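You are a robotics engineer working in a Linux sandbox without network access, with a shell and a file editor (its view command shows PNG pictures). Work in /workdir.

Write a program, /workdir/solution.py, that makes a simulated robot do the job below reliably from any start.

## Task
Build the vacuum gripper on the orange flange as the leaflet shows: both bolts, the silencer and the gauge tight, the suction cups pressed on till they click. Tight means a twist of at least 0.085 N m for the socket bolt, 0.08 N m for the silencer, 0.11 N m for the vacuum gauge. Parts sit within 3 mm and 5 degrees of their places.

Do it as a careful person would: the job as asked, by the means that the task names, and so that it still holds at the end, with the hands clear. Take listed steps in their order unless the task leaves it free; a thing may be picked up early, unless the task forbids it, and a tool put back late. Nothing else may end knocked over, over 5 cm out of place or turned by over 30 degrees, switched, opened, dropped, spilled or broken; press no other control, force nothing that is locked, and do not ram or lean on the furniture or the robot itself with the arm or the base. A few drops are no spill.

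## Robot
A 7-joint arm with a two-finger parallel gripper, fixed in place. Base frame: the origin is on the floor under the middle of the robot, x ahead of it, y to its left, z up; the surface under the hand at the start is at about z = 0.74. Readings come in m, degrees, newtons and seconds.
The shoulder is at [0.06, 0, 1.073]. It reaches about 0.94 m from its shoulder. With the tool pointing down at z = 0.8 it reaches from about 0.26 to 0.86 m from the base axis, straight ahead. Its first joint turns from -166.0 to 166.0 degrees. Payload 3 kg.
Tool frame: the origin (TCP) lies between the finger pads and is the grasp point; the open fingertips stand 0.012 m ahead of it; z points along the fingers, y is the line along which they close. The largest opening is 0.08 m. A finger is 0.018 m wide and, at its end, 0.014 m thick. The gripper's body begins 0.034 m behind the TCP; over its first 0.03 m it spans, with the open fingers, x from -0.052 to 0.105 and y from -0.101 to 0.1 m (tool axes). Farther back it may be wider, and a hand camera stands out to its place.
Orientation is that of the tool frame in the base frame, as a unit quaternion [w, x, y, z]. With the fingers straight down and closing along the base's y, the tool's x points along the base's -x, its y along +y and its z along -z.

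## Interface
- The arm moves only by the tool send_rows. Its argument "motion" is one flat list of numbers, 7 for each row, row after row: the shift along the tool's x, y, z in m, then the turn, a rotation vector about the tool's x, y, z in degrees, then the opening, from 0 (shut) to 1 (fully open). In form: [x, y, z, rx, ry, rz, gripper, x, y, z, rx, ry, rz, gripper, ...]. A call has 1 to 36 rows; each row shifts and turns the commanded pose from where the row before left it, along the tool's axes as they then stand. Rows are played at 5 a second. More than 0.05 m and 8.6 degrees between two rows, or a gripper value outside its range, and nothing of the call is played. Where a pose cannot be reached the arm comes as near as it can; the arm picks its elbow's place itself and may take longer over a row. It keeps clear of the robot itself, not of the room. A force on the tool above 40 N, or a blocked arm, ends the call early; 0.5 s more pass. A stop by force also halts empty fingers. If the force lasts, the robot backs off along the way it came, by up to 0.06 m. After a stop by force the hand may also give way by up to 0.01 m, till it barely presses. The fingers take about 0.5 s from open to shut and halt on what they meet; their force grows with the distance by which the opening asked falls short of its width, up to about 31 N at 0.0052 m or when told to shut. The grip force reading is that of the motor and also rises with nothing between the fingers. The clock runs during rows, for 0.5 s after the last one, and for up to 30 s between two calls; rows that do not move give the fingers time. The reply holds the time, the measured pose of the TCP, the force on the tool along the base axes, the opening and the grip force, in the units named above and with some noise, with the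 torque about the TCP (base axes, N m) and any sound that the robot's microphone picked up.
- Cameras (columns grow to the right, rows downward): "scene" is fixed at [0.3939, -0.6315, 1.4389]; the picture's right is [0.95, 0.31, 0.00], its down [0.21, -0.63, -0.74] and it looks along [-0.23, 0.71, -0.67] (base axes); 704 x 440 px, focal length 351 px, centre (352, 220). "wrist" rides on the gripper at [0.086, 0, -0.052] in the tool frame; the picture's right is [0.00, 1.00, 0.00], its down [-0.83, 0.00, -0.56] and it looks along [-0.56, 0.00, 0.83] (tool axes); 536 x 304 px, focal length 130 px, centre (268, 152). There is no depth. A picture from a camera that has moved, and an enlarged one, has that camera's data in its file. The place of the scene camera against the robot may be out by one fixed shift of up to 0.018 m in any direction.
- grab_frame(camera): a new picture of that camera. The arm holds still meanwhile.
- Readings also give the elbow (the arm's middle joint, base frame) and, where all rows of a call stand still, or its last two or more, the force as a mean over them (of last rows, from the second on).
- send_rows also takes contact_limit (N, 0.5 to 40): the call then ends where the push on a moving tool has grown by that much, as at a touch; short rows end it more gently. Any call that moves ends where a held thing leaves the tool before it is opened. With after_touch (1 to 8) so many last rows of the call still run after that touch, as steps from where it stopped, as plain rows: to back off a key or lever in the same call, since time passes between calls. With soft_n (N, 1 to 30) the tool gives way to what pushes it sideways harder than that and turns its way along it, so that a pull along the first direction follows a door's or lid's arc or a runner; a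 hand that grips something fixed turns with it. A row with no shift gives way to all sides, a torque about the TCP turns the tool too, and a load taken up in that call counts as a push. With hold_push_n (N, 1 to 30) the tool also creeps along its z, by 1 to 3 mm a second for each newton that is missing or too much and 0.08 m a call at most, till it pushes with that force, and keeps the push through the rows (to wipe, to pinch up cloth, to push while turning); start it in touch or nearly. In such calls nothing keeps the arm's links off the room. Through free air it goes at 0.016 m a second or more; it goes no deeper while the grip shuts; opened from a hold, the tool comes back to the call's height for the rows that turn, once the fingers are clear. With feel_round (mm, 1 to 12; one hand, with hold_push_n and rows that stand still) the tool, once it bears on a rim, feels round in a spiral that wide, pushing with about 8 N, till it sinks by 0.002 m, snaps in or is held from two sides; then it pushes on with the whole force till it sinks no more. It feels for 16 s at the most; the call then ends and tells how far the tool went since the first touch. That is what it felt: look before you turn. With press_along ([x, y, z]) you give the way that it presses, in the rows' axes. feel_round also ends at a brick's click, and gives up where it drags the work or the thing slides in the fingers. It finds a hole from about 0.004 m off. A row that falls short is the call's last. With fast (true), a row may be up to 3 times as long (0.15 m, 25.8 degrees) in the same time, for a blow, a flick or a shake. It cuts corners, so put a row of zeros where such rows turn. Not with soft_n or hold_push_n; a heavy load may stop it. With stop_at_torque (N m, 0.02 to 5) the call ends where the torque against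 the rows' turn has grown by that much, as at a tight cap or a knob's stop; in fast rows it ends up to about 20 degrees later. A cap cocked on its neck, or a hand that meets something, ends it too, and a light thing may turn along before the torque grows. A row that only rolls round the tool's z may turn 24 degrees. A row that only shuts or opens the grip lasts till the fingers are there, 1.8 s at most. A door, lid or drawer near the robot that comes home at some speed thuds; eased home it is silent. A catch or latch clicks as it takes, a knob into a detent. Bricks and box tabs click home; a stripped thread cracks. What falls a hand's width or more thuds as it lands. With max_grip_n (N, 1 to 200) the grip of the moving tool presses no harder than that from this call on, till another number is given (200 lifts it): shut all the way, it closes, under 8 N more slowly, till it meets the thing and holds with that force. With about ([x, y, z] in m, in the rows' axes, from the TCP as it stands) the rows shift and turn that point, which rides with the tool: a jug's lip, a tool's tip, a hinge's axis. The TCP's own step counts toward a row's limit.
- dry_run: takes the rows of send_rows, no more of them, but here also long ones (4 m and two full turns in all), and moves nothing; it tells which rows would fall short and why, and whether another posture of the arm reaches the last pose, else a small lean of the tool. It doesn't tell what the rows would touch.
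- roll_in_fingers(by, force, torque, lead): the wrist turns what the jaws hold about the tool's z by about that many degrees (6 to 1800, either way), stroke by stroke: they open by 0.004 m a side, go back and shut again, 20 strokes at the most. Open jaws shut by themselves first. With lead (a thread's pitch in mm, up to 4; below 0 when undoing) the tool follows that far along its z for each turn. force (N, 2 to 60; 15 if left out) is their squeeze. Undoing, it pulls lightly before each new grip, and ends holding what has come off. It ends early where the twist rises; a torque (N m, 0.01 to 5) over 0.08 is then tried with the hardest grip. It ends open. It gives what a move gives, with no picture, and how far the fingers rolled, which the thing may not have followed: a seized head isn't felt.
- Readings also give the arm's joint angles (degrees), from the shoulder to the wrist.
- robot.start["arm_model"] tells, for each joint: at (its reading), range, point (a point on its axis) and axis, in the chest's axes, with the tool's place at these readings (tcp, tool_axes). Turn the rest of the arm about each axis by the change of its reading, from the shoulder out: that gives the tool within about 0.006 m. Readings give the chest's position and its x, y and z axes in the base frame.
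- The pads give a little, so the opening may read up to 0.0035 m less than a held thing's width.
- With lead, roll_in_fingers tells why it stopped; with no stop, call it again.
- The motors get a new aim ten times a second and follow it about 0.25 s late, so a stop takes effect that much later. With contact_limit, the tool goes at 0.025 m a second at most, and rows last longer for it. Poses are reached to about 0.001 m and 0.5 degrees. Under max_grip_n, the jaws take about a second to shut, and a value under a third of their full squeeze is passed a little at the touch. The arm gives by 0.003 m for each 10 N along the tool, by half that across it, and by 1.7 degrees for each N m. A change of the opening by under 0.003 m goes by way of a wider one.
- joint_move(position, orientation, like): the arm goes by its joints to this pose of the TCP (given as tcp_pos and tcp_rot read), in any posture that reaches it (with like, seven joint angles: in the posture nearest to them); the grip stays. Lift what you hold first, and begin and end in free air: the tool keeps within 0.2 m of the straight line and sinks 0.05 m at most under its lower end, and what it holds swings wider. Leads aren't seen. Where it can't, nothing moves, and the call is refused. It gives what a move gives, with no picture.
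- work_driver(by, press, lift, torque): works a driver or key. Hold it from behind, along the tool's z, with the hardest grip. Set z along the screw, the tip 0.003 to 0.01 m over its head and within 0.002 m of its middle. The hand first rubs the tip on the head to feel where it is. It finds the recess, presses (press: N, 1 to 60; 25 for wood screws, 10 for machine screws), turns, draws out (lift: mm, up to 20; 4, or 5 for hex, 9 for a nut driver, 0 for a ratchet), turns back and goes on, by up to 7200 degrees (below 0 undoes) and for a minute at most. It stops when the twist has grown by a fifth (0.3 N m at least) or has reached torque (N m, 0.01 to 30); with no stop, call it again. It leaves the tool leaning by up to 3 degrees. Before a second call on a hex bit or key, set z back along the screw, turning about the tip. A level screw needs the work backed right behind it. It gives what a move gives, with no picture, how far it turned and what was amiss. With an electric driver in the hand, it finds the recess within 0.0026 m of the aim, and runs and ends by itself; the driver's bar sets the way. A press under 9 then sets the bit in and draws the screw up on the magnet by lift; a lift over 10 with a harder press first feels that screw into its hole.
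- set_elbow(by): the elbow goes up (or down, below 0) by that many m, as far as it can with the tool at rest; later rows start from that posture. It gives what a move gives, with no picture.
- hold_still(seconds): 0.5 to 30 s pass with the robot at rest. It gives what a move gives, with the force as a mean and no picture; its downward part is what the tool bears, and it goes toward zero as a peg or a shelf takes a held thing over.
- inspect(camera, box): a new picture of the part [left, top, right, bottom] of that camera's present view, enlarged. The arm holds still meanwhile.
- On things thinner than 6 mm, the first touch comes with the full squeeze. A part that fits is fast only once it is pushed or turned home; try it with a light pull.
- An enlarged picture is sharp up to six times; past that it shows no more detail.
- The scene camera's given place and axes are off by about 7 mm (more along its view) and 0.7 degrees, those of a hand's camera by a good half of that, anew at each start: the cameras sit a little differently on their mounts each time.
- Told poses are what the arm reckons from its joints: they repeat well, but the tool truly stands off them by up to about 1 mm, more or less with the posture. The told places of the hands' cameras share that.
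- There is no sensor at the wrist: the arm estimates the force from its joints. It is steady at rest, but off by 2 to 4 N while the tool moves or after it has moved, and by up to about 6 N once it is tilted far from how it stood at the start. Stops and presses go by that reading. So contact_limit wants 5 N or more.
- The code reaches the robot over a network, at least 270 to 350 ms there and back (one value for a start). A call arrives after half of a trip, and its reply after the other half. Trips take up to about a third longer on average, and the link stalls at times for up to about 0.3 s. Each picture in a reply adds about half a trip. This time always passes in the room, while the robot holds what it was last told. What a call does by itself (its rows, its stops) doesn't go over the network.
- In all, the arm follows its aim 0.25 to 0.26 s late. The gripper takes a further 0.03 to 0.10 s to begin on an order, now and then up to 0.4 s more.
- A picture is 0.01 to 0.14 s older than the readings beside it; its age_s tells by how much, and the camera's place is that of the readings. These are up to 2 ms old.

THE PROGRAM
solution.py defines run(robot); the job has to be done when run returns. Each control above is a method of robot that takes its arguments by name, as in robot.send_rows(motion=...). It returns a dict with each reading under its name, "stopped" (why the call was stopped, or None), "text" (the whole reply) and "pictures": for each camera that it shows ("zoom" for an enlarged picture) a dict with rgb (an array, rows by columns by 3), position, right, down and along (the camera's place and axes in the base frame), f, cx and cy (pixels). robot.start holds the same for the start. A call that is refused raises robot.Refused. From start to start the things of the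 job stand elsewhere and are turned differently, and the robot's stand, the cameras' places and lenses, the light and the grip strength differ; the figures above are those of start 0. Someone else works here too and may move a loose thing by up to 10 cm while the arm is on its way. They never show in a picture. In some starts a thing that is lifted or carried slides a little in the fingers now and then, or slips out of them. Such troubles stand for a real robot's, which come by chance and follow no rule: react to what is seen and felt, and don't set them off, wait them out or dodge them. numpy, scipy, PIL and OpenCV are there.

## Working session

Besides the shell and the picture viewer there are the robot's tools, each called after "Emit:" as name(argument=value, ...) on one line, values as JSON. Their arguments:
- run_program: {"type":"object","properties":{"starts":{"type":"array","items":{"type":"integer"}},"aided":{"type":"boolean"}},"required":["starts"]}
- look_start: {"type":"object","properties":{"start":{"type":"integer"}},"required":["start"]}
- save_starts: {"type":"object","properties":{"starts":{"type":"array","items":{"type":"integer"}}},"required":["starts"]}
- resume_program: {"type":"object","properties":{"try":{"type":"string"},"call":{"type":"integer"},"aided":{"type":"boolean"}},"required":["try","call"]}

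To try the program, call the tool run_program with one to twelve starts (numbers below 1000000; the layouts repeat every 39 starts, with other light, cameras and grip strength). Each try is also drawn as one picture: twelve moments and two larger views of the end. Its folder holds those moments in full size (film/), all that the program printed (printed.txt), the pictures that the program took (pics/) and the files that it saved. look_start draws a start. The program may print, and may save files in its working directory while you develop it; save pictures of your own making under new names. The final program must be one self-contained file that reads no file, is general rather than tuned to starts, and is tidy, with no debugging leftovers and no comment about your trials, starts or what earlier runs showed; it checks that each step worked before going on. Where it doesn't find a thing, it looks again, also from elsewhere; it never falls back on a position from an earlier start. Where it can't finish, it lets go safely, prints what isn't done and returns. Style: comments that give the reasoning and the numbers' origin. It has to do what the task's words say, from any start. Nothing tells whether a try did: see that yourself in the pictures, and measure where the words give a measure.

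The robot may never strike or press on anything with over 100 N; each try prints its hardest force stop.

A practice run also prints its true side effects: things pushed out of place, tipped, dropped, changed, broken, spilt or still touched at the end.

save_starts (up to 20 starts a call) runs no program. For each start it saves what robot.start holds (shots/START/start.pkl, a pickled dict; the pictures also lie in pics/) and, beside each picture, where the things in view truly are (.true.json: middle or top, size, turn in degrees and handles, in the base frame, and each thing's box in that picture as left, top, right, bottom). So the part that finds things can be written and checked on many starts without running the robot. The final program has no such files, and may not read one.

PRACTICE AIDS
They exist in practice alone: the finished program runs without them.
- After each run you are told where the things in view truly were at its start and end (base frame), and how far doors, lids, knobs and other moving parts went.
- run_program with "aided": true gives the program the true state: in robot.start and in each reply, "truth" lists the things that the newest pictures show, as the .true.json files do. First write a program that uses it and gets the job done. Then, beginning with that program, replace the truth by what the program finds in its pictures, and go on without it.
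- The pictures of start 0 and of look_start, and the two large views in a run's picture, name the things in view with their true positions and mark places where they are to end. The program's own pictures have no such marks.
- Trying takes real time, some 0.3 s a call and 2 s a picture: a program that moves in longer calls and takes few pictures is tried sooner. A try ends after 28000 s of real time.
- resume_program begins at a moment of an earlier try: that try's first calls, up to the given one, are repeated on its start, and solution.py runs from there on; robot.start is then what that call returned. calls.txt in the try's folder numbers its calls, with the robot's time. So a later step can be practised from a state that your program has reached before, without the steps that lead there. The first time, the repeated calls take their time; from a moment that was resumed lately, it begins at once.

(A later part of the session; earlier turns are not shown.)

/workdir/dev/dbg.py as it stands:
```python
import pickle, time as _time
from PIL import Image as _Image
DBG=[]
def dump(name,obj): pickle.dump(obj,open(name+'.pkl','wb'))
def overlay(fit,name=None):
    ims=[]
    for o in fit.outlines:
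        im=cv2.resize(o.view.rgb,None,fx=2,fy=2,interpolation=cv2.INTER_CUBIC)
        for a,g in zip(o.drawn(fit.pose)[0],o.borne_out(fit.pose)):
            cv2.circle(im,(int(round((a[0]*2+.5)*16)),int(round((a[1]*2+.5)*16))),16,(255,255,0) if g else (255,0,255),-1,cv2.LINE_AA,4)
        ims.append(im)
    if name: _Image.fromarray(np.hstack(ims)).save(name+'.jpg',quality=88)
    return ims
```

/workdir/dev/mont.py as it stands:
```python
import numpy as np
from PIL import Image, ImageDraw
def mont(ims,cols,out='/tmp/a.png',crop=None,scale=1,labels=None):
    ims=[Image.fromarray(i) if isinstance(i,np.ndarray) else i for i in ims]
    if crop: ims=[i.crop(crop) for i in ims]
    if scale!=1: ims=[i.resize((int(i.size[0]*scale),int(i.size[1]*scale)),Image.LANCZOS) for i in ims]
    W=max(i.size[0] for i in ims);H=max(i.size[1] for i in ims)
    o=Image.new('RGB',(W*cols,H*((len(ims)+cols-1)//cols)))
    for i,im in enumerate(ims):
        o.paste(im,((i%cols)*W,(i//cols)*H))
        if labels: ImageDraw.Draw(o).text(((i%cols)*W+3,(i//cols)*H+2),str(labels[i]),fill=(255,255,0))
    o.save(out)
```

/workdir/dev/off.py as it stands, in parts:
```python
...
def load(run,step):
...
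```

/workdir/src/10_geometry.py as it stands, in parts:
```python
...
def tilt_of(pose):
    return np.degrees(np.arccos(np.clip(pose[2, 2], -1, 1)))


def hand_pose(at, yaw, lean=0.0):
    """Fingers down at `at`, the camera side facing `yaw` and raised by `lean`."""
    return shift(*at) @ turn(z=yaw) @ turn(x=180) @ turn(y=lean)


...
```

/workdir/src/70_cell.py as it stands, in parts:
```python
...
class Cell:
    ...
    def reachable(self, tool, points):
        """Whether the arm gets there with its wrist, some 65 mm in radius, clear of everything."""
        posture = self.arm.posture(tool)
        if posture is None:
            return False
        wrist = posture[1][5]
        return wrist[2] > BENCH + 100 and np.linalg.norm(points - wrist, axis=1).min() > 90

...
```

View /tmp/a.png

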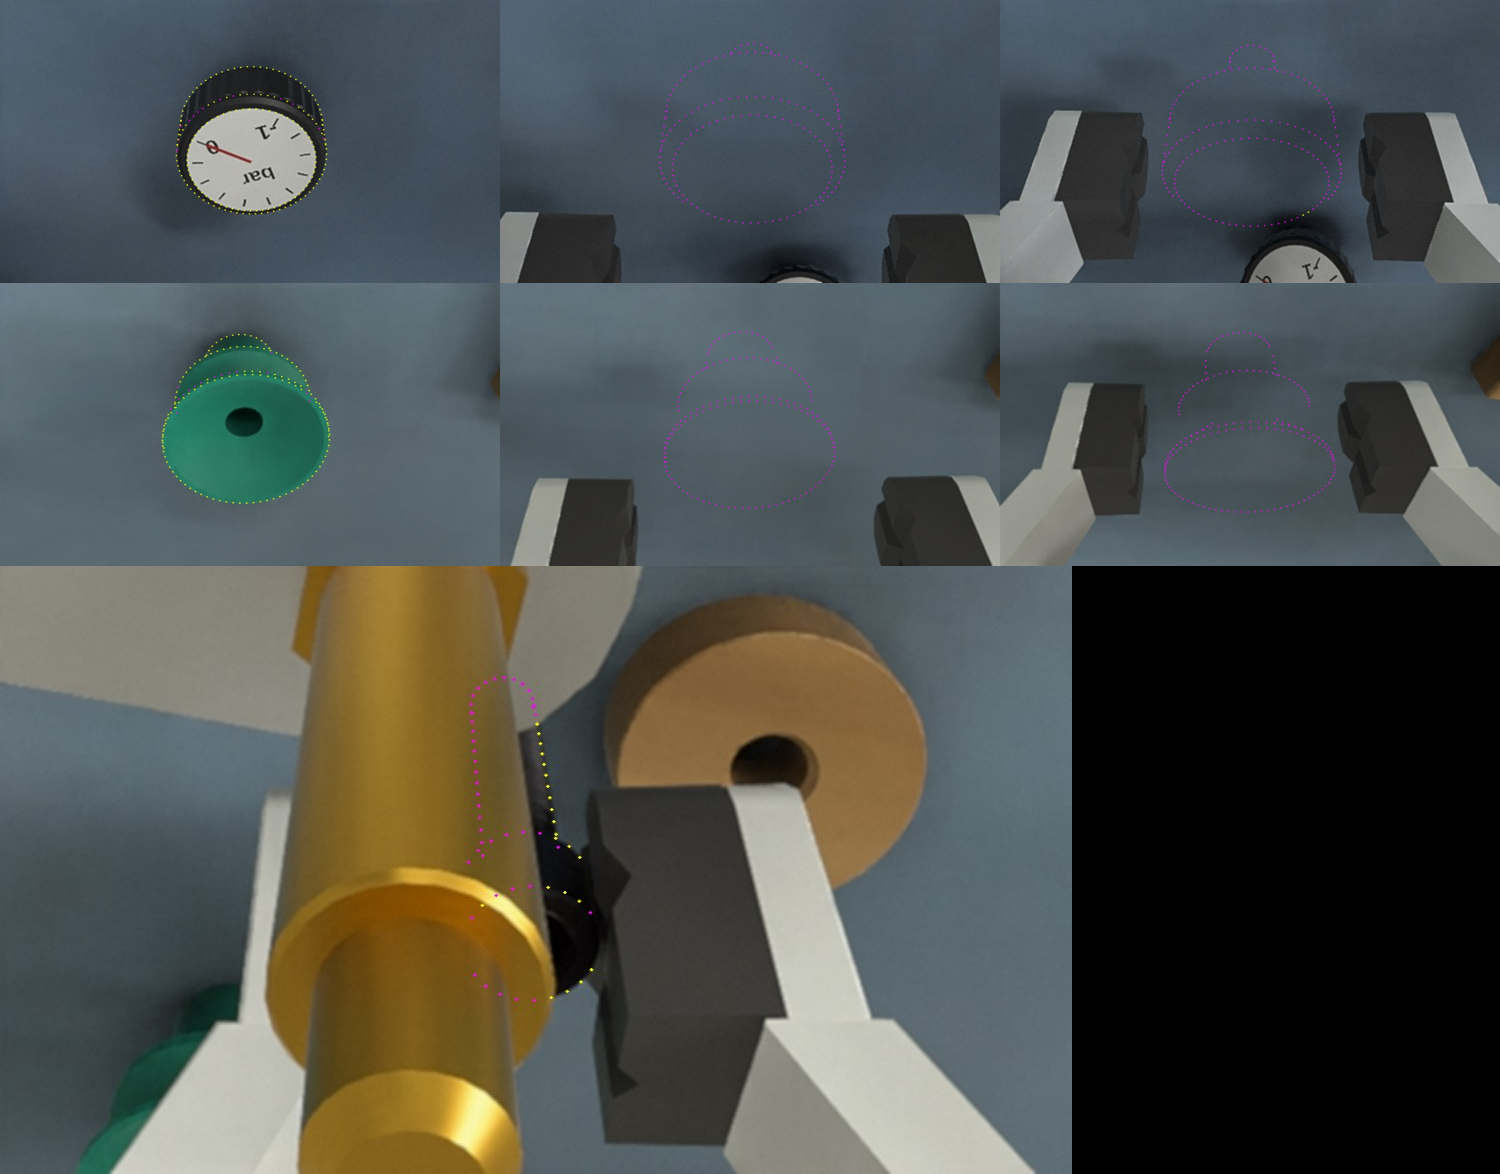

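```bash
cd /workdir; sed -n '/==== 3/,$p' runs/026_start4/log.txt | cut -c1-160 | head -32; echo ------; sed -n '/==== 15/,$p' runs/026_start5/log.txt | cut -c1-160 | head -36; echo -----;  sed -n '/==== 5/,$p' runs/026_start11/log.txt | cut -c1-160 | grep -v "^     [d-rt-z]" | head -40
```

```text
==== 3 the gripper plate t=117 call=84 [ 66.  42. -19.  92.  17.  50.  95.]
> pick suction cup t=117 call=84 [550. 607. 753.] tilt 0 yaw -89 lean 0 depth -2
!! TROUBLE something on the bench has been moved ['attempt', 'fit_plate', 'clear_under_plate', 'pick']
> recover  t=129 call=86
> survey t=134
     drilled block [714. 506. 751.] tilt 0 1.25
     hex key [758. 482. 793.] tilt 0 0.00
     peg board [612. 349. 750.] tilt 0 1.25
     gripper plate [284. 751. 763.] tilt 0 1.13
     gauge stand [473. 671. 744.] tilt 0 1.25
     suction cup [617. 560. 753.] tilt 0 1.21
     suction cup [812. 327. 754.] tilt 0 1.18
     suction cup [645. 611. 753.] tilt 180 1.10
     suction cup [555. 265. 754.] tilt 0 1.00
     vacuum gauge [385. 624. 753.] tilt 0 0.90
     silencer [591. 505. 754.] tilt 0 1.22
     ejector cartridge [462. 598. 758.] tilt 0 1.21
     socket bolt [615. 462. 756.] tilt 0 1.22
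     socket bolt [663. 436. 756.] tilt 0 1.21
> make_room suction cup t=149 call=109
!! TROUBLE the hand cannot get at the suction cup ['attempt', 'fit_plate', 'clear_under_plate', 'make_room']
> recover  t=149 call=109
> survey t=186
     drilled block [714. 506. 751.] tilt 0 1.24
     hex key [758. 482. 793.] tilt 0 0.00
     peg board [612. 349. 750.] tilt 0 1.26
     gripper plate [284. 751. 763.] tilt 0 1.14
     gauge stand [473. 671. 745.] tilt 0 1.24
     suction cup [617. 560. 753.] tilt 0 1.19
     suction cup [812. 327. 754.] tilt 0 1.16
     suction cup [645. 611. 753.] tilt 180 1.08
     suction cup [555. 266. 754.] tilt 0 1.00
------
==== 15 suction cup 4 t=1182 call=506 [ 65.  32.  28. 100. -18.  53. -34.]
> pick suction cup t=1182 call=506 [-268.  508.  752.] tilt 180 yaw -17 lean 50 depth 9
 o175 fit_resting CUP 0.95 [ 0.23 -1.39  0.67  0.    0.    0.  ]
 o176 fit_resting CUP 0.95 [-0.1  -0.08  0.65  0.    0.    0.  ]
 o177 fit_resting CUP 0.92 [-0.15  0.12  0.59  0.    0.    0.  ]
  home_in [-0.14 -0.58 -0.43] 5.0s
 o178 fit_resting CUP 0.90 [-0.02  0.02  0.14  0.    0.    0.  ]
 o179 check_grip CUP 0.89 [ 0.01 -0.02 -0.4   0.16  0.43  0.  ]
> put_down  t=1202 call=519
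  t=1211.7 send_rows {'contact_limit': 10} 
     tcp_pos: [-0.1866, 0.4882, 0.7635]; wrist_force: [0.8, -0.7, 3.6]; moment: [0.06, 0.31, -0.18]; width: 0.0133; grasp_force: 30.9
> let_go  t=1212 call=522
> survey t=1216
     drilled block [334. 708. 752.] tilt 0 1.06
     hex key [376. 681. 794.] tilt 0 0.00
     peg board [337. 580. 749.] tilt 0 1.24
     gauge stand [ 11. 711. 745.] tilt 0 1.09
!! TROUBLE no loose suction cup is to be seen ['attempt', 'press_cup', 'mount', 'fetch']
> recover  t=1266 call=577
  t=1280.8 send_rows {} 
     tcp_pos: [0.3717, 0.6719, 1.0634]; wrist_force: [0.6, -0.4, 1.5]; mean force: [0.51, -0.33, 1.35]; moment: [0.23, 0.12, -0.4]; width: 0.0602; grasp_force: 
> survey t=1281
     drilled block [329. 712. 751.] tilt 0 0.70
     hex key [371. 684. 793.] tilt 0 0.00
     peg board [336. 580. 749.] tilt 0 1.24
     gauge stand [ 11. 711. 745.] tilt 0 1.16
     suction cup [399. 525. 753.] tilt 80 0.61
> pick suction cup t=1298 call=600 [399. 525. 753.] tilt 80 yaw 272 lean 0 depth -2
 o182 fit_resting CUP 0.59 [ 0.08  0.41 -0.38  4.35 -0.93  3.25]
 o183 fit_resting CUP 0.54 [ 0.    0.32 -0.14  2.47  0.14 -0.2 ]
 o184 fit_resting CUP 0.66 [ 0.06  0.01 -0.28  3.8   0.08  0.61]
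  home_in [ 0.32  0.21 -0.73] 2.7s
 o185 fit_resting CUP 0.67 [-0.02 -0.05  0.1   0.29  0.01  0.03]
 o186 check_grip CUP 0.64 [ 0.08  0.15 -0.02 -0.2   0.56  0.  ]
 o187 check_grip CUP 0.85 [ 1.04  0.12 -0.8  -0.36  0.1   0.  ]
> put_down  t=1316 call=610
-----
==== 5 putting in bolt 2 t=192 call=139 [  9.  35.  33. 105. -24.  47. -71.]
> pick socket bolt t=192 call=139 [865. 328. 755.] tilt 0 yaw 2 lean 30 depth 9
 o45 fit_resting BOLT 0.85 [-0.25 -0.31  0.16  0.    0.    0.  ]
 o46 fit_resting BOLT 0.85 [0.08 0.03 0.15 0.   0.   0.  ]
 o47 fit_resting BOLT 0.80 [-0.28  0.21  0.26  0.    0.    0.  ]
  home_in [-0.44 -0.08  0.91] 2.4s
 o48 fit_resting BOLT 0.76 [ 0.3  -0.31  0.86  0.    0.    0.  ]
 o49 check_grip BOLT 0.93 [-0.    0.03  0.06 -0.14 -0.22  0.  ]
> put_down  t=210 call=149
  t=220.3 send_rows {'contact_limit': 10} 
> let_go  t=220 call=152
> pick socket bolt t=225 call=155 [295. 489. 757.] tilt 0 yaw -76 lean 0 depth 8
!! TROUBLE something on the bench has been moved ['set_bolt', 'mount', 'fetch', 'pick']
> recover  t=228 call=157
> survey t=234
     suction cup [831. 178. 753.] tilt 0 1.18
     suction cup [724. 446. 753.] tilt 0 1.17
     suction cup [515. 243. 753.] tilt 0 1.10
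     suction cup [479. 280. 753.] tilt 0 1.10
     silencer [566. 488. 754.] tilt 0 1.07
     socket bolt [288. 476. 744.] tilt 86 0.99
> pick socket bolt t=283 call=212 [288. 476. 744.] tilt 86 yaw -120 lean 0 depth 9
 o51 fit_resting BOLT 0.92 [ 0.2   0.4  -0.22 -1.37  0.94  1.02]
 o52 fit_resting BOLT 0.93 [-0.11  0.11 -0.29 -1.31  0.91  1.01]
 o53 fit_resting BOLT 0.94 [ 0.21  0.13 -0.36 -0.07  0.03 -0.06]
  home_in [-0.57 -0.18  0.85] 2.6s
 o54 fit_resting BOLT 0.92 [-0.27 -0.58  0.76 -0.55  0.3   0.01]
 o55 check_grip BOLT 0.92 [-0.11  0.06 -0.65 -0.02 -0.15  0.  ]
> put_down  t=313 call=222
!! TROUBLE there is no place to put the socket bolt down ['mount', 'fetch', 'put_down', 'plan_parking']
> recover  t=313 call=222
 o56 check_grip BOLT 0.90 [-0.12  0.05 -0.64 -0.02 -0.14  0.  ]
> survey t=323
     suction cup [831. 178. 753.] tilt 0 1.15
     suction cup [479. 280. 753.] tilt 0 1.14
     suction cup [724. 446. 753.] tilt 0 1.14
     suction cup [515. 242. 753.] tilt 0 1.11
     silencer [566. 488. 754.] tilt 0 1.09
     socket bolt [289. 476. 744.] tilt 84 0.99
> put_down  t=369 call=275
```

```bash
cd /workdir; sed -n '/==== 6/,$p' runs/026_start13/log.txt | cut -c1-190 | head -70; echo ----; sed -n '/==== 12/,/==== 13/p' runs/026_start10/log.txt | cut -c1-160 | head -30
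```

```text
==== 6 tightening bolt 1 t=260 call=176 [ 48.  31.   5. 102.  -5.  49.  91.]
> pick hex key t=260 call=176 [664. 378. 793.] tilt 0 yaw -128 lean 0 depth 0
 o68 fit_resting KEY 0.86 [ 0.17  0.39 -0.3   0.    0.   -0.03]
 o69 fit_resting KEY 0.86 [ 0.19  0.06 -0.3   0.    0.   -0.04]
 o70 fit_resting KEY 0.92 [ 0.08  0.11 -0.14  0.    0.   -0.02]
  home_in [-0.31  0.5   0.06] 7.5s
 o71 fit_resting KEY 0.94 [ 0.11  0.12 -0.18  0.    0.   -0.01]
 o72 check_grip KEY 0.96 [-0.11 -0.12 -0.04  0.4   0.11  0.01]
> bring gripper plate t=279 call=190
 o73 check_grip KEY 0.96 [-0.13 -0.1   0.02  0.38  0.16 -0.07]
 o74 bring PLATE 0.82 [ 0.51 -0.23 -0.12  0.    0.   -0.1 ]
 o75 check_grip KEY 0.97 [-0.08 -0.11  0.06  0.36  0.22 -0.03]
 o76 bring PLATE 0.84 [-0.14  0.11  0.    0.    0.   -0.01]
  home_in [ 0.25  0.24 -0.55] 2.7s
  t=354.3 work_driver {'by': 3600, 'press': 10, 'lift': 5, 'torque': 0.25} 
     tcp_pos: [0.4879, 0.4797, 0.9076]; wrist_force: [0.2, -0.3, 0.5]; moment: [0.13, -0.06, 0.05]; width: 0.0177; grasp_force: 29.7; turned: 783.0
 o77 check_grip KEY 0.96 [ 0.06 -0.08  0.02 -0.37  0.76  0.04]
  home_in [-0.25 -0.    0.59] 1.3s
  t=413.4 work_driver {'by': 3600, 'press': 10, 'lift': 5, 'torque': 0.25} STOP:the twist has grown
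     tcp_pos: [0.4881, 0.4805, 0.9001]; wrist_force: [1.3, -0.4, 1.8]; moment: [0.08, 0.11, 0.15]; width: 0.0177; grasp_force: 30.2; turned: 649.0; stopped: the twist has grown
 o78 check_grip KEY 0.94 [ 0.08 -0.07  0.07 -0.33  0.97 -0.09]
  home_in [ 0.38 -0.17  0.04] 1.3s
  t=433.8 work_driver {'by': 3600, 'press': 10, 'lift': 5, 'torque': 0.25} STOP:the twist has grown
     tcp_pos: [0.4881, 0.481, 0.8999]; wrist_force: [0.6, -0.1, 1.5]; moment: [0.0, 0.11, 0.08]; width: 0.0177; grasp_force: 29.9; turned: 5.0; stopped: the twist has grown
==== 7 tightening bolt 2 t=437 call=210 [  12.   33.   41.  103.  -23.   55. -128.]
 o79 check_grip KEY 0.99 [ 0.1  -0.09  0.06 -0.07  0.84 -0.24]
> bring gripper plate t=437 call=211
 o80 check_grip KEY 0.99 [ 0.06 -0.07  0.16 -0.14  0.97 -0.24]
 o81 bring PLATE 0.85 [ 0.13  0.1  -0.1   0.    0.    0.06]
 o82 check_grip KEY 0.95 [ 0.06 -0.09  0.15 -0.23  1.05 -0.23]
 o83 bring PLATE 0.86 [-0.11 -0.06 -0.07  0.    0.   -0.01]
  home_in [-0.   -0.26  0.22] 2.8s
  t=502.7 work_driver {'by': 3600, 'press': 10, 'lift': 5, 'torque': 0.25} 
     tcp_pos: [0.4595, 0.5065, 0.908]; wrist_force: [1.8, 0.9, -1.1]; moment: [-0.07, 0.17, 0.09]; width: 0.0177; grasp_force: 29.4; turned: 642.0
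 o84 check_grip KEY 0.93 [ 0.11 -0.07  0.1  -0.36  1.44 -0.02]
  home_in [ 0.    0.34 -0.03] 1.2s
  t=559.9 work_driver {'by': 3600, 'press': 10, 'lift': 5, 'torque': 0.25} 
     tcp_pos: [0.4607, 0.5059, 0.9065]; wrist_force: [2.3, 0.3, 0.0]; moment: [-0.01, 0.03, -0.01]; width: 0.0177; grasp_force: 30.1; turned: 724.0
 o85 check_grip KEY 0.87 [ 0.08 -0.07  0.12 -0.46  1.87 -0.05]
!! TROUBLE the key has slid askew in the fingers ['run', 'work', 'attempt', 'tighten_bolt']
> recover  t=561 call=226
 o86 check_grip KEY 0.87 [ 0.13 -0.07  0.1  -0.37 -0.14 -0.16]
> survey t=565
     peg board [577. 315. 749.] tilt 0 1.27
     gauge stand [439. 637. 745.] tilt 0 1.15
     suction cup [784. 367. 753.] tilt 0 1.20
     suction cup [491. 613. 753.] tilt 0 1.12
     suction cup [264. 523. 753.] tilt 0 1.10
     suction cup [570. 520. 753.] tilt 0 1.09
     vacuum gauge [562. 622. 754.] tilt 0 0.79
     silencer [632. 511. 754.] tilt 0 1.22
     ejector cartridge [480. 314. 758.] tilt 0 1.22
     hex key [665. 378. 793.] tilt 0 0.00
 o88 check_grip KEY 0.90 [ 0.15 -0.1   0.18 -0.19  1.41  0.02]
> bring gripper plate t=616 call=280
 o89 check_grip KEY 0.84 [ 0.1  -0.1   0.06 -0.13  0.82 -0.02]
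 o90 bring PLATE 0.84 [0.06 0.2  0.15 0.   0.   0.03]
 o91 check_grip KEY 0.85 [ 0.08 -0.09  0.02 -0.16  0.38 -0.04]
 o92 bring PLATE 0.84 [-0.04 -0.02 -0.06  0.    0.   -0.  ]
  home_in [ 0.43  0.84 -0.14] 12.0s
  t=681.4 work_driver {'by': 3600, 'press': 10, 'lift': 5, 'torque': 0.25} STOP:the twist has grown
     tcp_pos: [0.4597, 0.5069, 0.9001]; wrist_force: [1.4, -0.8, 1.3]; moment: [0.07, 0.03, 0.08]; width: 0.0177; grasp_force: 29.7; turned: 54.0; stopped: the twist has grown
 o93 check_grip KEY 0.90 [ 0.18 -0.1   0.4  -0.28  1.   -0.23]
  home_in [ 0.22 -0.15 -0.22] 1.3s
  t=727.2 work_driver {'by': 3600, 'press': 10, 'lift': 5, 'torque': 0.25} STOP:the twist has grown
     tcp_pos: [0.4602, 0.5088, 0.9001]; wrist_force: [1.2, -0.8, 0.8]; moment: [0.03, 0.0, 0.09]; width: 0.0177; grasp_force: 29.9; turned: 0.0; stopped: the twist has grown
==== 8 putting the key back t=730 call=303 [ 43.  24.   9. 108.  -3.  45. -28.]
Traceback (most recent call last):
  File "solution.py", line 1867, in run
    globals().get('experiment',Job.work)(c)
----
==== 12 suction cup 1 t=1361 call=405 [ 52.  18.  -6. 117.   2.  45. -25.]
> pick suction cup t=1361 call=405 [396. 408. 753.] tilt 0 yaw 221 lean -10 depth -2
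 o140 fit_resting CUP 0.94 [-0.35 -0.67  0.41  0.    0.    0.  ]
 o141 fit_resting CUP 0.94 [-0.37 -0.34  0.41  0.    0.    0.  ]
 o142 fit_resting CUP 0.91 [ 0.09 -0.05 -0.08  0.    0.    0.  ]
  home_in [ 0.16  0.21 -0.3 ] 4.9s
 o143 fit_resting CUP 0.90 [ 0.12  0.07 -0.18  0.    0.    0.  ]
 o144 check_grip CUP 0.83 [ 0.09 -0.04 -0.7  -0.26  0.05  0.  ]
> bring gripper plate t=1377 call=417
!! TROUBLE there is no clear way for the hand ['insert', 'bring', 'travel', 'route']
> recover  t=1377 call=417
 o145 check_grip CUP 0.92 [-0.04 -0.03 -0.61 -0.17  0.12  0.  ]
> survey t=1382
     drilled block [584. 390. 751.] tilt 0 1.19
     hex key [619. 354. 793.] tilt 0 0.00
     peg board [541. 280. 749.] tilt 0 1.25
     gauge stand [403. 602. 746.] tilt 0 1.21
     suction cup [632. 438. 753.] tilt 0 1.21
     suction cup [504. 195. 752.] tilt 0 1.03
     suction cup [694. 343. 753.] tilt 0 1.03
     suction cup [396. 407. 753.] tilt 0 1.10
> bring gripper plate t=1398 call=440
 o147 check_grip CUP 0.70 [-0.    0.17 -0.24  0.59 -1.45  0.  ]
 o148 check_grip CUP 0.96 [ 1.83 -0.04 -1.5  -0.17  0.18  0.  ]
 o149 bring PLATE 0.88 [ 0.15 -0.1   0.19  0.    0.   -0.11]
 o150 check_grip CUP 0.98 [ 0.01  0.   -0.02 -0.02 -0.03  0.  ]
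 o151 bring PLATE 0.86 [-0.02 -0.07 -0.1   0.    0.   -0.03]
  home_in [-0.34  0.05  0.57] 7.2s
  t=1417.2 send_rows {'contact_limit': 28} 
     tcp_pos: [0.5075, 0.4302, 0.8668]; wrist_force: [-1.1, 0.0, 11.9]; moment: [-0.09, -0.29, 0.06]; width: 0.0282; grasp_force: 33.3; heard: snap
```

```bash
cd /workdir; grep -n "heard" runs/026_*/log.txt | grep -v snap | sed 's/tcp_pos.*width/ /' | cut -c1-200; grep "====" runs/026_start10/log.txt | cut -c1-60; python3 - <<'P'
from PIL import Image
import glob
a=Image.open(glob.glob('/workdir/runs/026_start5/o180*')[0]); print(a.size)
a.resize((a.width*2//3,a.height*2//3)).save('/tmp/a.png')
P
```

```text
runs/026_start12/log.txt:347:      : 0.0283; grasp_force: 36.9; heard: pop
runs/026_start5/log.txt:386:      : 0.0602; grasp_force: 0.0; heard: thud
==== 0 finding the flange t=0 call=0 [ 14. -31.   0. 158.   
==== 1 looking over the bench t=22 call=15 [  -0.   34.   53
==== 2 the adapter disc t=43 call=35 [ 29.  33.  27.  82. -1
==== 3 the gripper plate t=83 call=58 [ 17.  30.  34. 117. -
==== 4 putting in bolt 1 t=115 call=81 [ 24.  24.  27. 117. 
==== 5 putting in bolt 2 t=148 call=107 [ 15.  27.  34. 117.
==== 6 tightening bolt 1 t=194 call=141 [ 49.  22.   4. 119.
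==== 7 tightening bolt 2 t=546 call=200 [   3.   26.   48.  
==== 8 putting the key back t=993 call=252 [ 43.  18.  10. 1
==== 9 the ejector cartridge t=1027 call=276 [ 24.  32.  10.
==== 10 the silencer t=1070 call=305 [ 31.  28.  22. 106. -1
==== 11 the vacuum gauge t=1226 call=359 [ 49.  20.   1. 117
==== 12 suction cup 1 t=1361 call=405 [ 52.  18.  -6. 117.  
==== 13 suction cup 2 t=1422 call=457 [ 59.  18. -15. 122.  
==== 14 suction cup 3 t=1463 call=490 [ 48.  13.  -4. 125.  
==== 15 suction cup 4 t=1494 call=513 [ 57.  24.  -0. 108.  
(2144, 3040)
```

View /tmp/a.png

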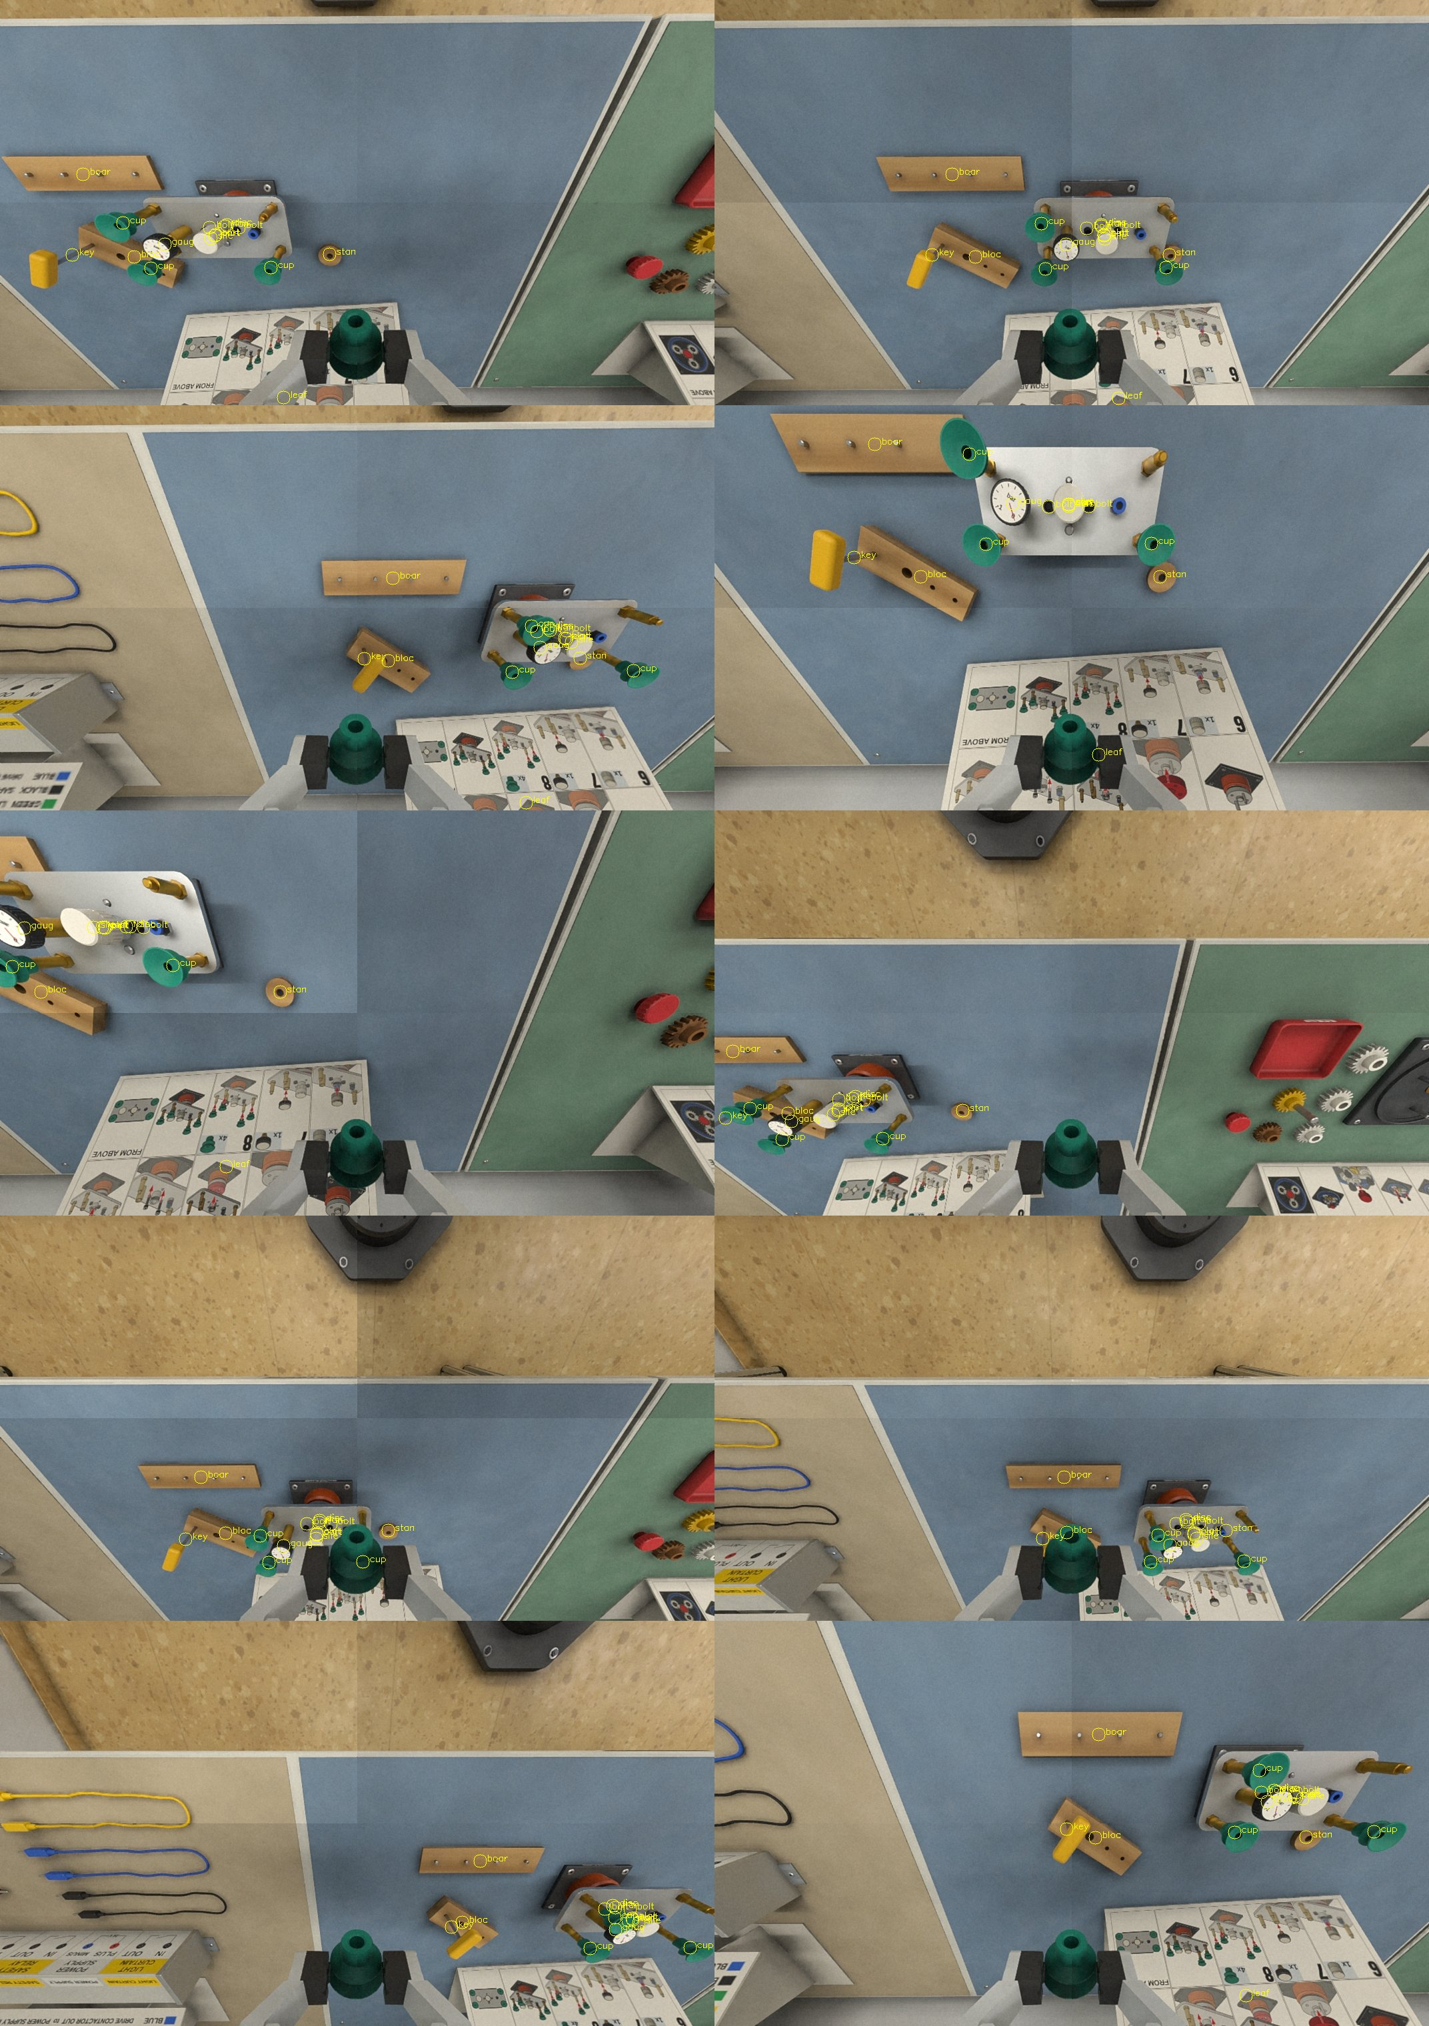

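```bash
cd /workdir; sed -n '336,372p' runs/026_start12/log.txt | cut -c1-190; sed -n '/==== 6/,/==== 8/p' runs/026_start10/log.txt | grep -v "home_in\|bring" | sed 's/{.*}//; s/wrist_force.*grasp_force/ /' | cut -c1-130;  for s in 1 5 6 7 8 12 14 15; do echo $s $(sed -n '/==== 6/,/==== 8/p' runs/026_start$s/log.txt | grep -o "turned: [0-9]*\|==== 7" | sed 's/turned: //'); done
```

```text
 o164 check_grip CUP 0.89 [ 0.59  0.27 -0.37 -0.06  0.11  0.  ]
> bring gripper plate t=1025 call=471
 o165 check_grip CUP 0.85 [-0.02  0.01  0.02 -0.03 -0.07  0.  ]
 o166 bring PLATE 0.80 [ 0.15 -0.03  0.23  0.    0.    0.  ]
 o167 check_grip CUP 0.87 [-0.01 -0.    0.02 -0.03 -0.05  0.  ]
 o168 bring PLATE 0.80 [-0.08 -0.08  0.24  0.    0.    0.02]
  home_in [0.37 0.3  0.2 ] 6.8s
  t=1040.1 send_rows {'contact_limit': 28} 
     tcp_pos: [0.4083, 0.5302, 0.8682]; wrist_force: [-3.9, -2.2, 8.4]; moment: [0.01, -0.06, -0.03]; width: 0.0284; grasp_force: 37.0; heard: snap
> let_go  t=1040 call=483
  t=1041.5 send_rows {} 
     tcp_pos: [0.4089, 0.5304, 0.874]; wrist_force: [-0.8, 0.5, 0.4]; moment: [0.04, -0.17, -0.12]; width: 0.0283; grasp_force: 36.9; heard: pop
 o169 height_over PLATE 0.84 [-0.05 -0.23  0.09  0.    0.   -0.04]
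 o170 height_over CUP 0.94 [-0.44 -0.18 -0.69  0.06 -0.24  0.  ]
 o171 height_over CUP 0.94 [-0.44 -0.17 -0.51  0.06 -0.24  0.  ]
  height suction cup 41.0 want 40.3
==== 15 suction cup 4 t=1048 call=490 [ 60.  24.  -3. 108.   2.  48. -45.]
> pick suction cup t=1048 call=490 [665. 195. 755.] tilt 0 yaw -122 lean 0 depth -2
 o172 fit_resting CUP 0.90 [ 0.61  0.47 -1.48  0.    0.    0.  ]
 o173 fit_resting CUP 0.90 [ 0.62  0.79 -1.46  0.    0.    0.  ]
 o174 fit_resting CUP 0.44 [ 0.08  0.14 -0.22  0.    0.    0.  ]
  home_in [-0.13  0.41  0.01] 4.8s
 o175 fit_resting CUP 0.28 [ 0.01  0.03 -0.04  0.    0.    0.  ]
!! TROUBLE the suction cup is not in the fingers as it should be ['mount', 'fetch', 'pick', 'check_grip']
> recover  t=1064 call=501
!! TROUBLE the suction cup is not in the fingers as it should be ['work', 'attempt', 'recover', 'check_grip']
> survey t=1069
     drilled block [627. 401. 751.] tilt 0 1.13
     hex key [673. 380. 793.] tilt 0 0.00
     peg board [541. 279. 750.] tilt 0 1.25
     gauge stand [403. 602. 744.] tilt 0 1.19
     suction cup [604. 116. 754.] tilt 180 1.06
> pick suction cup t=1087 call=525 [604. 116. 754.] tilt 180 yaw -138 lean 56 depth 9
 o177 fit_resting CUP 0.97 [ 0.31  0.81 -1.28  0.    0.    0.  ]
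 o178 fit_resting CUP 0.97 [-0.37 -0.19 -1.26  0.    0.    0.  ]
 o179 fit_resting CUP 0.92 [-0.28 -0.09 -0.39  0.    0.    0.  ]
  home_in [ 0.03 -0.05 -0.22] 2.4s
==== 6 tightening bolt 1 t=194 call=141 [ 49.  22.   4. 119.  -3.  37.  91.]
> pick hex key t=194 call=141 [621. 355. 793.] tilt 0 yaw -135 lean 0 depth 0
 o56 fit_resting KEY 0.88 [ 0.02 -0.11 -0.1   0.    0.    0.03]
 o57 fit_resting KEY 0.87 [-0.3  -0.09 -0.11  0.    0.    0.03]
 o58 fit_resting KEY 0.87 [ 0.19  0.22 -0.07  0.    0.   -0.03]
 o59 fit_resting KEY 0.90 [ 0.27  0.35 -0.13  0.    0.    0.02]
 o60 check_grip KEY 0.93 [-0.11  0.04  0.09  0.02  0.16  0.37]
 o61 check_grip KEY 1.00 [-0.16 -0.02  0.22 -0.01  0.21  0.51]
 o63 check_grip KEY 0.96 [-0.09 -0.    0.14 -0.04  0.41  0.47]
  t=285.8 work_driver  
     tcp_pos: [0.4506, 0.4453, 0.909];  : 32.8; turned: 442.0
 o65 check_grip KEY 0.96 [-0.   -0.    0.16 -0.24  0.34  0.42]
  t=353.0 work_driver  STOP:the bit has found no recess
     tcp_pos: [0.452, 0.4457, 0.906];  : 33.1; turned: 0.0; stopped: the bit has found no recess
 o66 check_grip KEY 0.99 [ 0.    0.02  0.12 -0.17  0.34  0.3 ]
  t=418.2 work_driver  
     tcp_pos: [0.4518, 0.4462, 0.9071];  : 33.2; turned: 91.0
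 o67 check_grip KEY 0.96 [ 0.07  0.01  0.16 -0.19  0.46  0.47]
  t=487.8 work_driver  STOP:the bit has found no recess
     tcp_pos: [0.4518, 0.4459, 0.901];  : 33.1; turned: 0.0; stopped: the bit has found no recess
 o68 check_grip KEY 1.00 [ 0.12  0.01  0.18 -0.28  0.51  0.39]
  t=519.9 work_driver  STOP:the twist has grown
     tcp_pos: [0.4518, 0.4457, 0.9001];  : 32.7; turned: 315.0; stopped: the twist has grown
 o69 check_grip KEY 0.94 [ 0.07  0.    0.16 -0.25  0.56  0.32]
  t=543.0 work_driver  STOP:the twist has grown
     tcp_pos: [0.4515, 0.446, 0.9];  : 33.4; turned: 0.0; stopped: the twist has grown
==== 7 tightening bolt 2 t=546 call=200 [   3.   26.   48.  116.  -25.   49. -166.]
 o70 check_grip KEY 1.00 [ 0.06 -0.    0.23 -0.14  0.26  0.07]
 o71 check_grip KEY 1.00 [ 0.02 -0.04  0.34 -0.17  0.35  0.23]
 o73 check_grip KEY 0.93 [ 0.07 -0.02  0.3  -0.24  0.51  0.23]
  t=618.5 work_driver  
     tcp_pos: [0.4249, 0.4713, 0.9085];  : 33.0; turned: 442.0
 o75 check_grip KEY 0.95 [ 0.15 -0.    0.31 -0.36  0.64  0.45]
  t=685.6 work_driver  STOP:the bit has found no recess
     tcp_pos: [0.4243, 0.4727, 0.9021];  : 32.8; turned: 0.0; stopped: the bit has found no recess
 o76 check_grip KEY 0.93 [ 0.1   0.    0.27 -0.39  0.58  0.32]
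  t=753.0 work_driver  STOP:the bit has found no recess
     tcp_pos: [0.4264, 0.4731, 0.9053];  : 32.7; turned: 0.0; stopped: the bit has found no recess
 o77 check_grip KEY 0.88 [ 0.08 -0.03  0.26 -0.27  0.69  0.32]
  t=819.8 work_driver  STOP:the bit has found no recess
     tcp_pos: [0.4269, 0.4719, 0.9052];  : 32.7; turned: 0.0; stopped: the bit has found no recess
 o78 check_grip KEY 0.97 [ 0.18 -0.04  0.37 -0.38  0.59  0.25]
  t=885.6 work_driver  
     tcp_pos: [0.4251, 0.4715, 0.9065];  : 32.9; turned: 351.0
 o79 check_grip KEY 0.91 [ 0.12  0.    0.29 -0.52  0.98  0.36]
  t=955.1 work_driver  STOP:the bit has found no recess
     tcp_pos: [0.4246, 0.4728, 0.9007];  : 33.0; turned: 0.0; stopped: the bit has found no recess
 o80 check_grip KEY 0.92 [ 0.14  0.    0.3  -0.39  1.13  0.38]
  t=970.3 work_driver  STOP:the twist has grown
     tcp_pos: [0.4244, 0.473, 0.9003];  : 33.0; turned: 5.0; stopped: the twist has grown
 o81 check_grip KEY 0.93 [ 0.1  -0.04  0.33 -0.26  0.9   0.24]
  t=990.6 work_driver  STOP:the twist has grown
     tcp_pos: [0.425, 0.4719, 0.9002];  : 32.5; turned: 17.0; stopped: the twist has grown
==== 8 putting the key back t=993 call=252 [ 43.  18.  10. 117.  -5.  44.  61.]
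1 825 636 5 ==== 7 975 489 0
5 612 554 156 5 ==== 7 452 762 113 4
6 682 774 20 5 ==== 7 682 772 20 51 5
7 955 505 0 ==== 7 642 803 20 5
8 835 626 5 ==== 7 431 724 186 5
12 452 784 111 5 ==== 7 844 635 0
14 692 757 5 ==== 7 452 773 84 5
15 845 605 0 ==== 7 702 766 5
```

```bash
cd /workdir; grep -h "height suction" runs/026_*/log.txt | awk '{printf "%s ",$4}'; echo; cat > /tmp/t.py <<'P'
exec(open('/workdir/dev/off.py').read())
c=load('026_start10',7); a=c.arm
print(a.limits.T)
for s in (1,5,6,7,8,10,12,13,14,15):
    g=load(f'026_start{s}/',7) if 0 else None
    S=pickle.load(open(f'/workdir/runs/026_start{s}/state07.pkl','rb')); g=S['d']['grip']; print(s,g[:3,3],round(180-tilt_of(g),2),end=' | ')
print()
far=np.array([[0,0,0.]])
for lean in (-45,-30,0,15,30,45,56):
    print(f'{lean:4d}',end=' ')
    for yaw in range(0,360,30):
        ok=[r for r in range(260,960,20) if c.reachable(hand_pose((60+r,0,755 if lean>=0 else 775),yaw,lean),far)]
        print(f'{yaw}:{min(ok)}-{max(ok)}' if ok else f'{yaw}:-',end=' ')
    print()
P
python3 /tmp/t.py
```

```text
40.08 40.09 40.03 40.2 40.36 40.59 41.0 40.08 39.7 40.32 40.09 40.32 40.37 40.26 40.12 40.16 40.44 40.1 40.39 40.09 40.25 40.11 40.36 39.98 40.37 39.69 39.76 
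[[-164.  -99. -164.    6. -164.  -33. -209.]
 [ 164.   99.  164.  174.  164.  179.  119.]]
1 [ 1.88  0.74 86.85] 1.27 | 5 [ 1.12  0.38 87.19] 0.51 | 6 [ 1.19  0.69 86.94] 1.01 | 7 [ 0.27  0.35 86.99] 0.54 | 8 [ 0.08  0.4  86.87] 0.64 | 10 [-1.61  0.28 85.88] 0.46 | 12 [-0.47  0.56 86.73] 0.34 | 13 [ 1.93  0.43 87.02] 1.11 | 14 [ 0.85  0.46 87.56] 0.71 | 15 [ 0.28  0.76 87.8 ] 1.22 | 
 -45 0:260-620 30:260-640 60:- 90:- 120:840-840 150:880-880 180:700-880 210:880-880 240:840-840 270:580-760 300:260-700 330:260-640 
 -30 0:260-680 30:260-680 60:- 90:760-780 120:680-820 150:720-860 180:520-860 210:720-860 240:680-820 270:480-780 300:260-720 330:260-680 
   0 0:320-780 30:- 60:- 90:320-780 120:320-780 150:320-780 180:320-780 210:320-780 240:320-780 270:320-780 300:320-780 330:320-780 
  15 0:360-840 30:- 60:500-800 90:420-780 120:300-760 150:260-740 180:260-740 210:260-740 240:300-760 270:420-780 300:500-800 330:340-820 
  30 0:540-860 30:- 60:680-820 90:500-780 120:260-720 150:260-680 180:260-680 210:260-680 240:260-720 270:500-780 300:680-820 330:720-860 
  45 0:- 30:- 60:- 90:600-760 120:260-680 150:260-640 180:260-620 210:260-640 240:260-680 270:600-760 300:- 330:- 
  56 0:- 30:- 60:- 90:740-740 120:260-660 150:260-600 180:260-580 210:260-600 240:260-660 270:740-740 300:- 330:- 
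```

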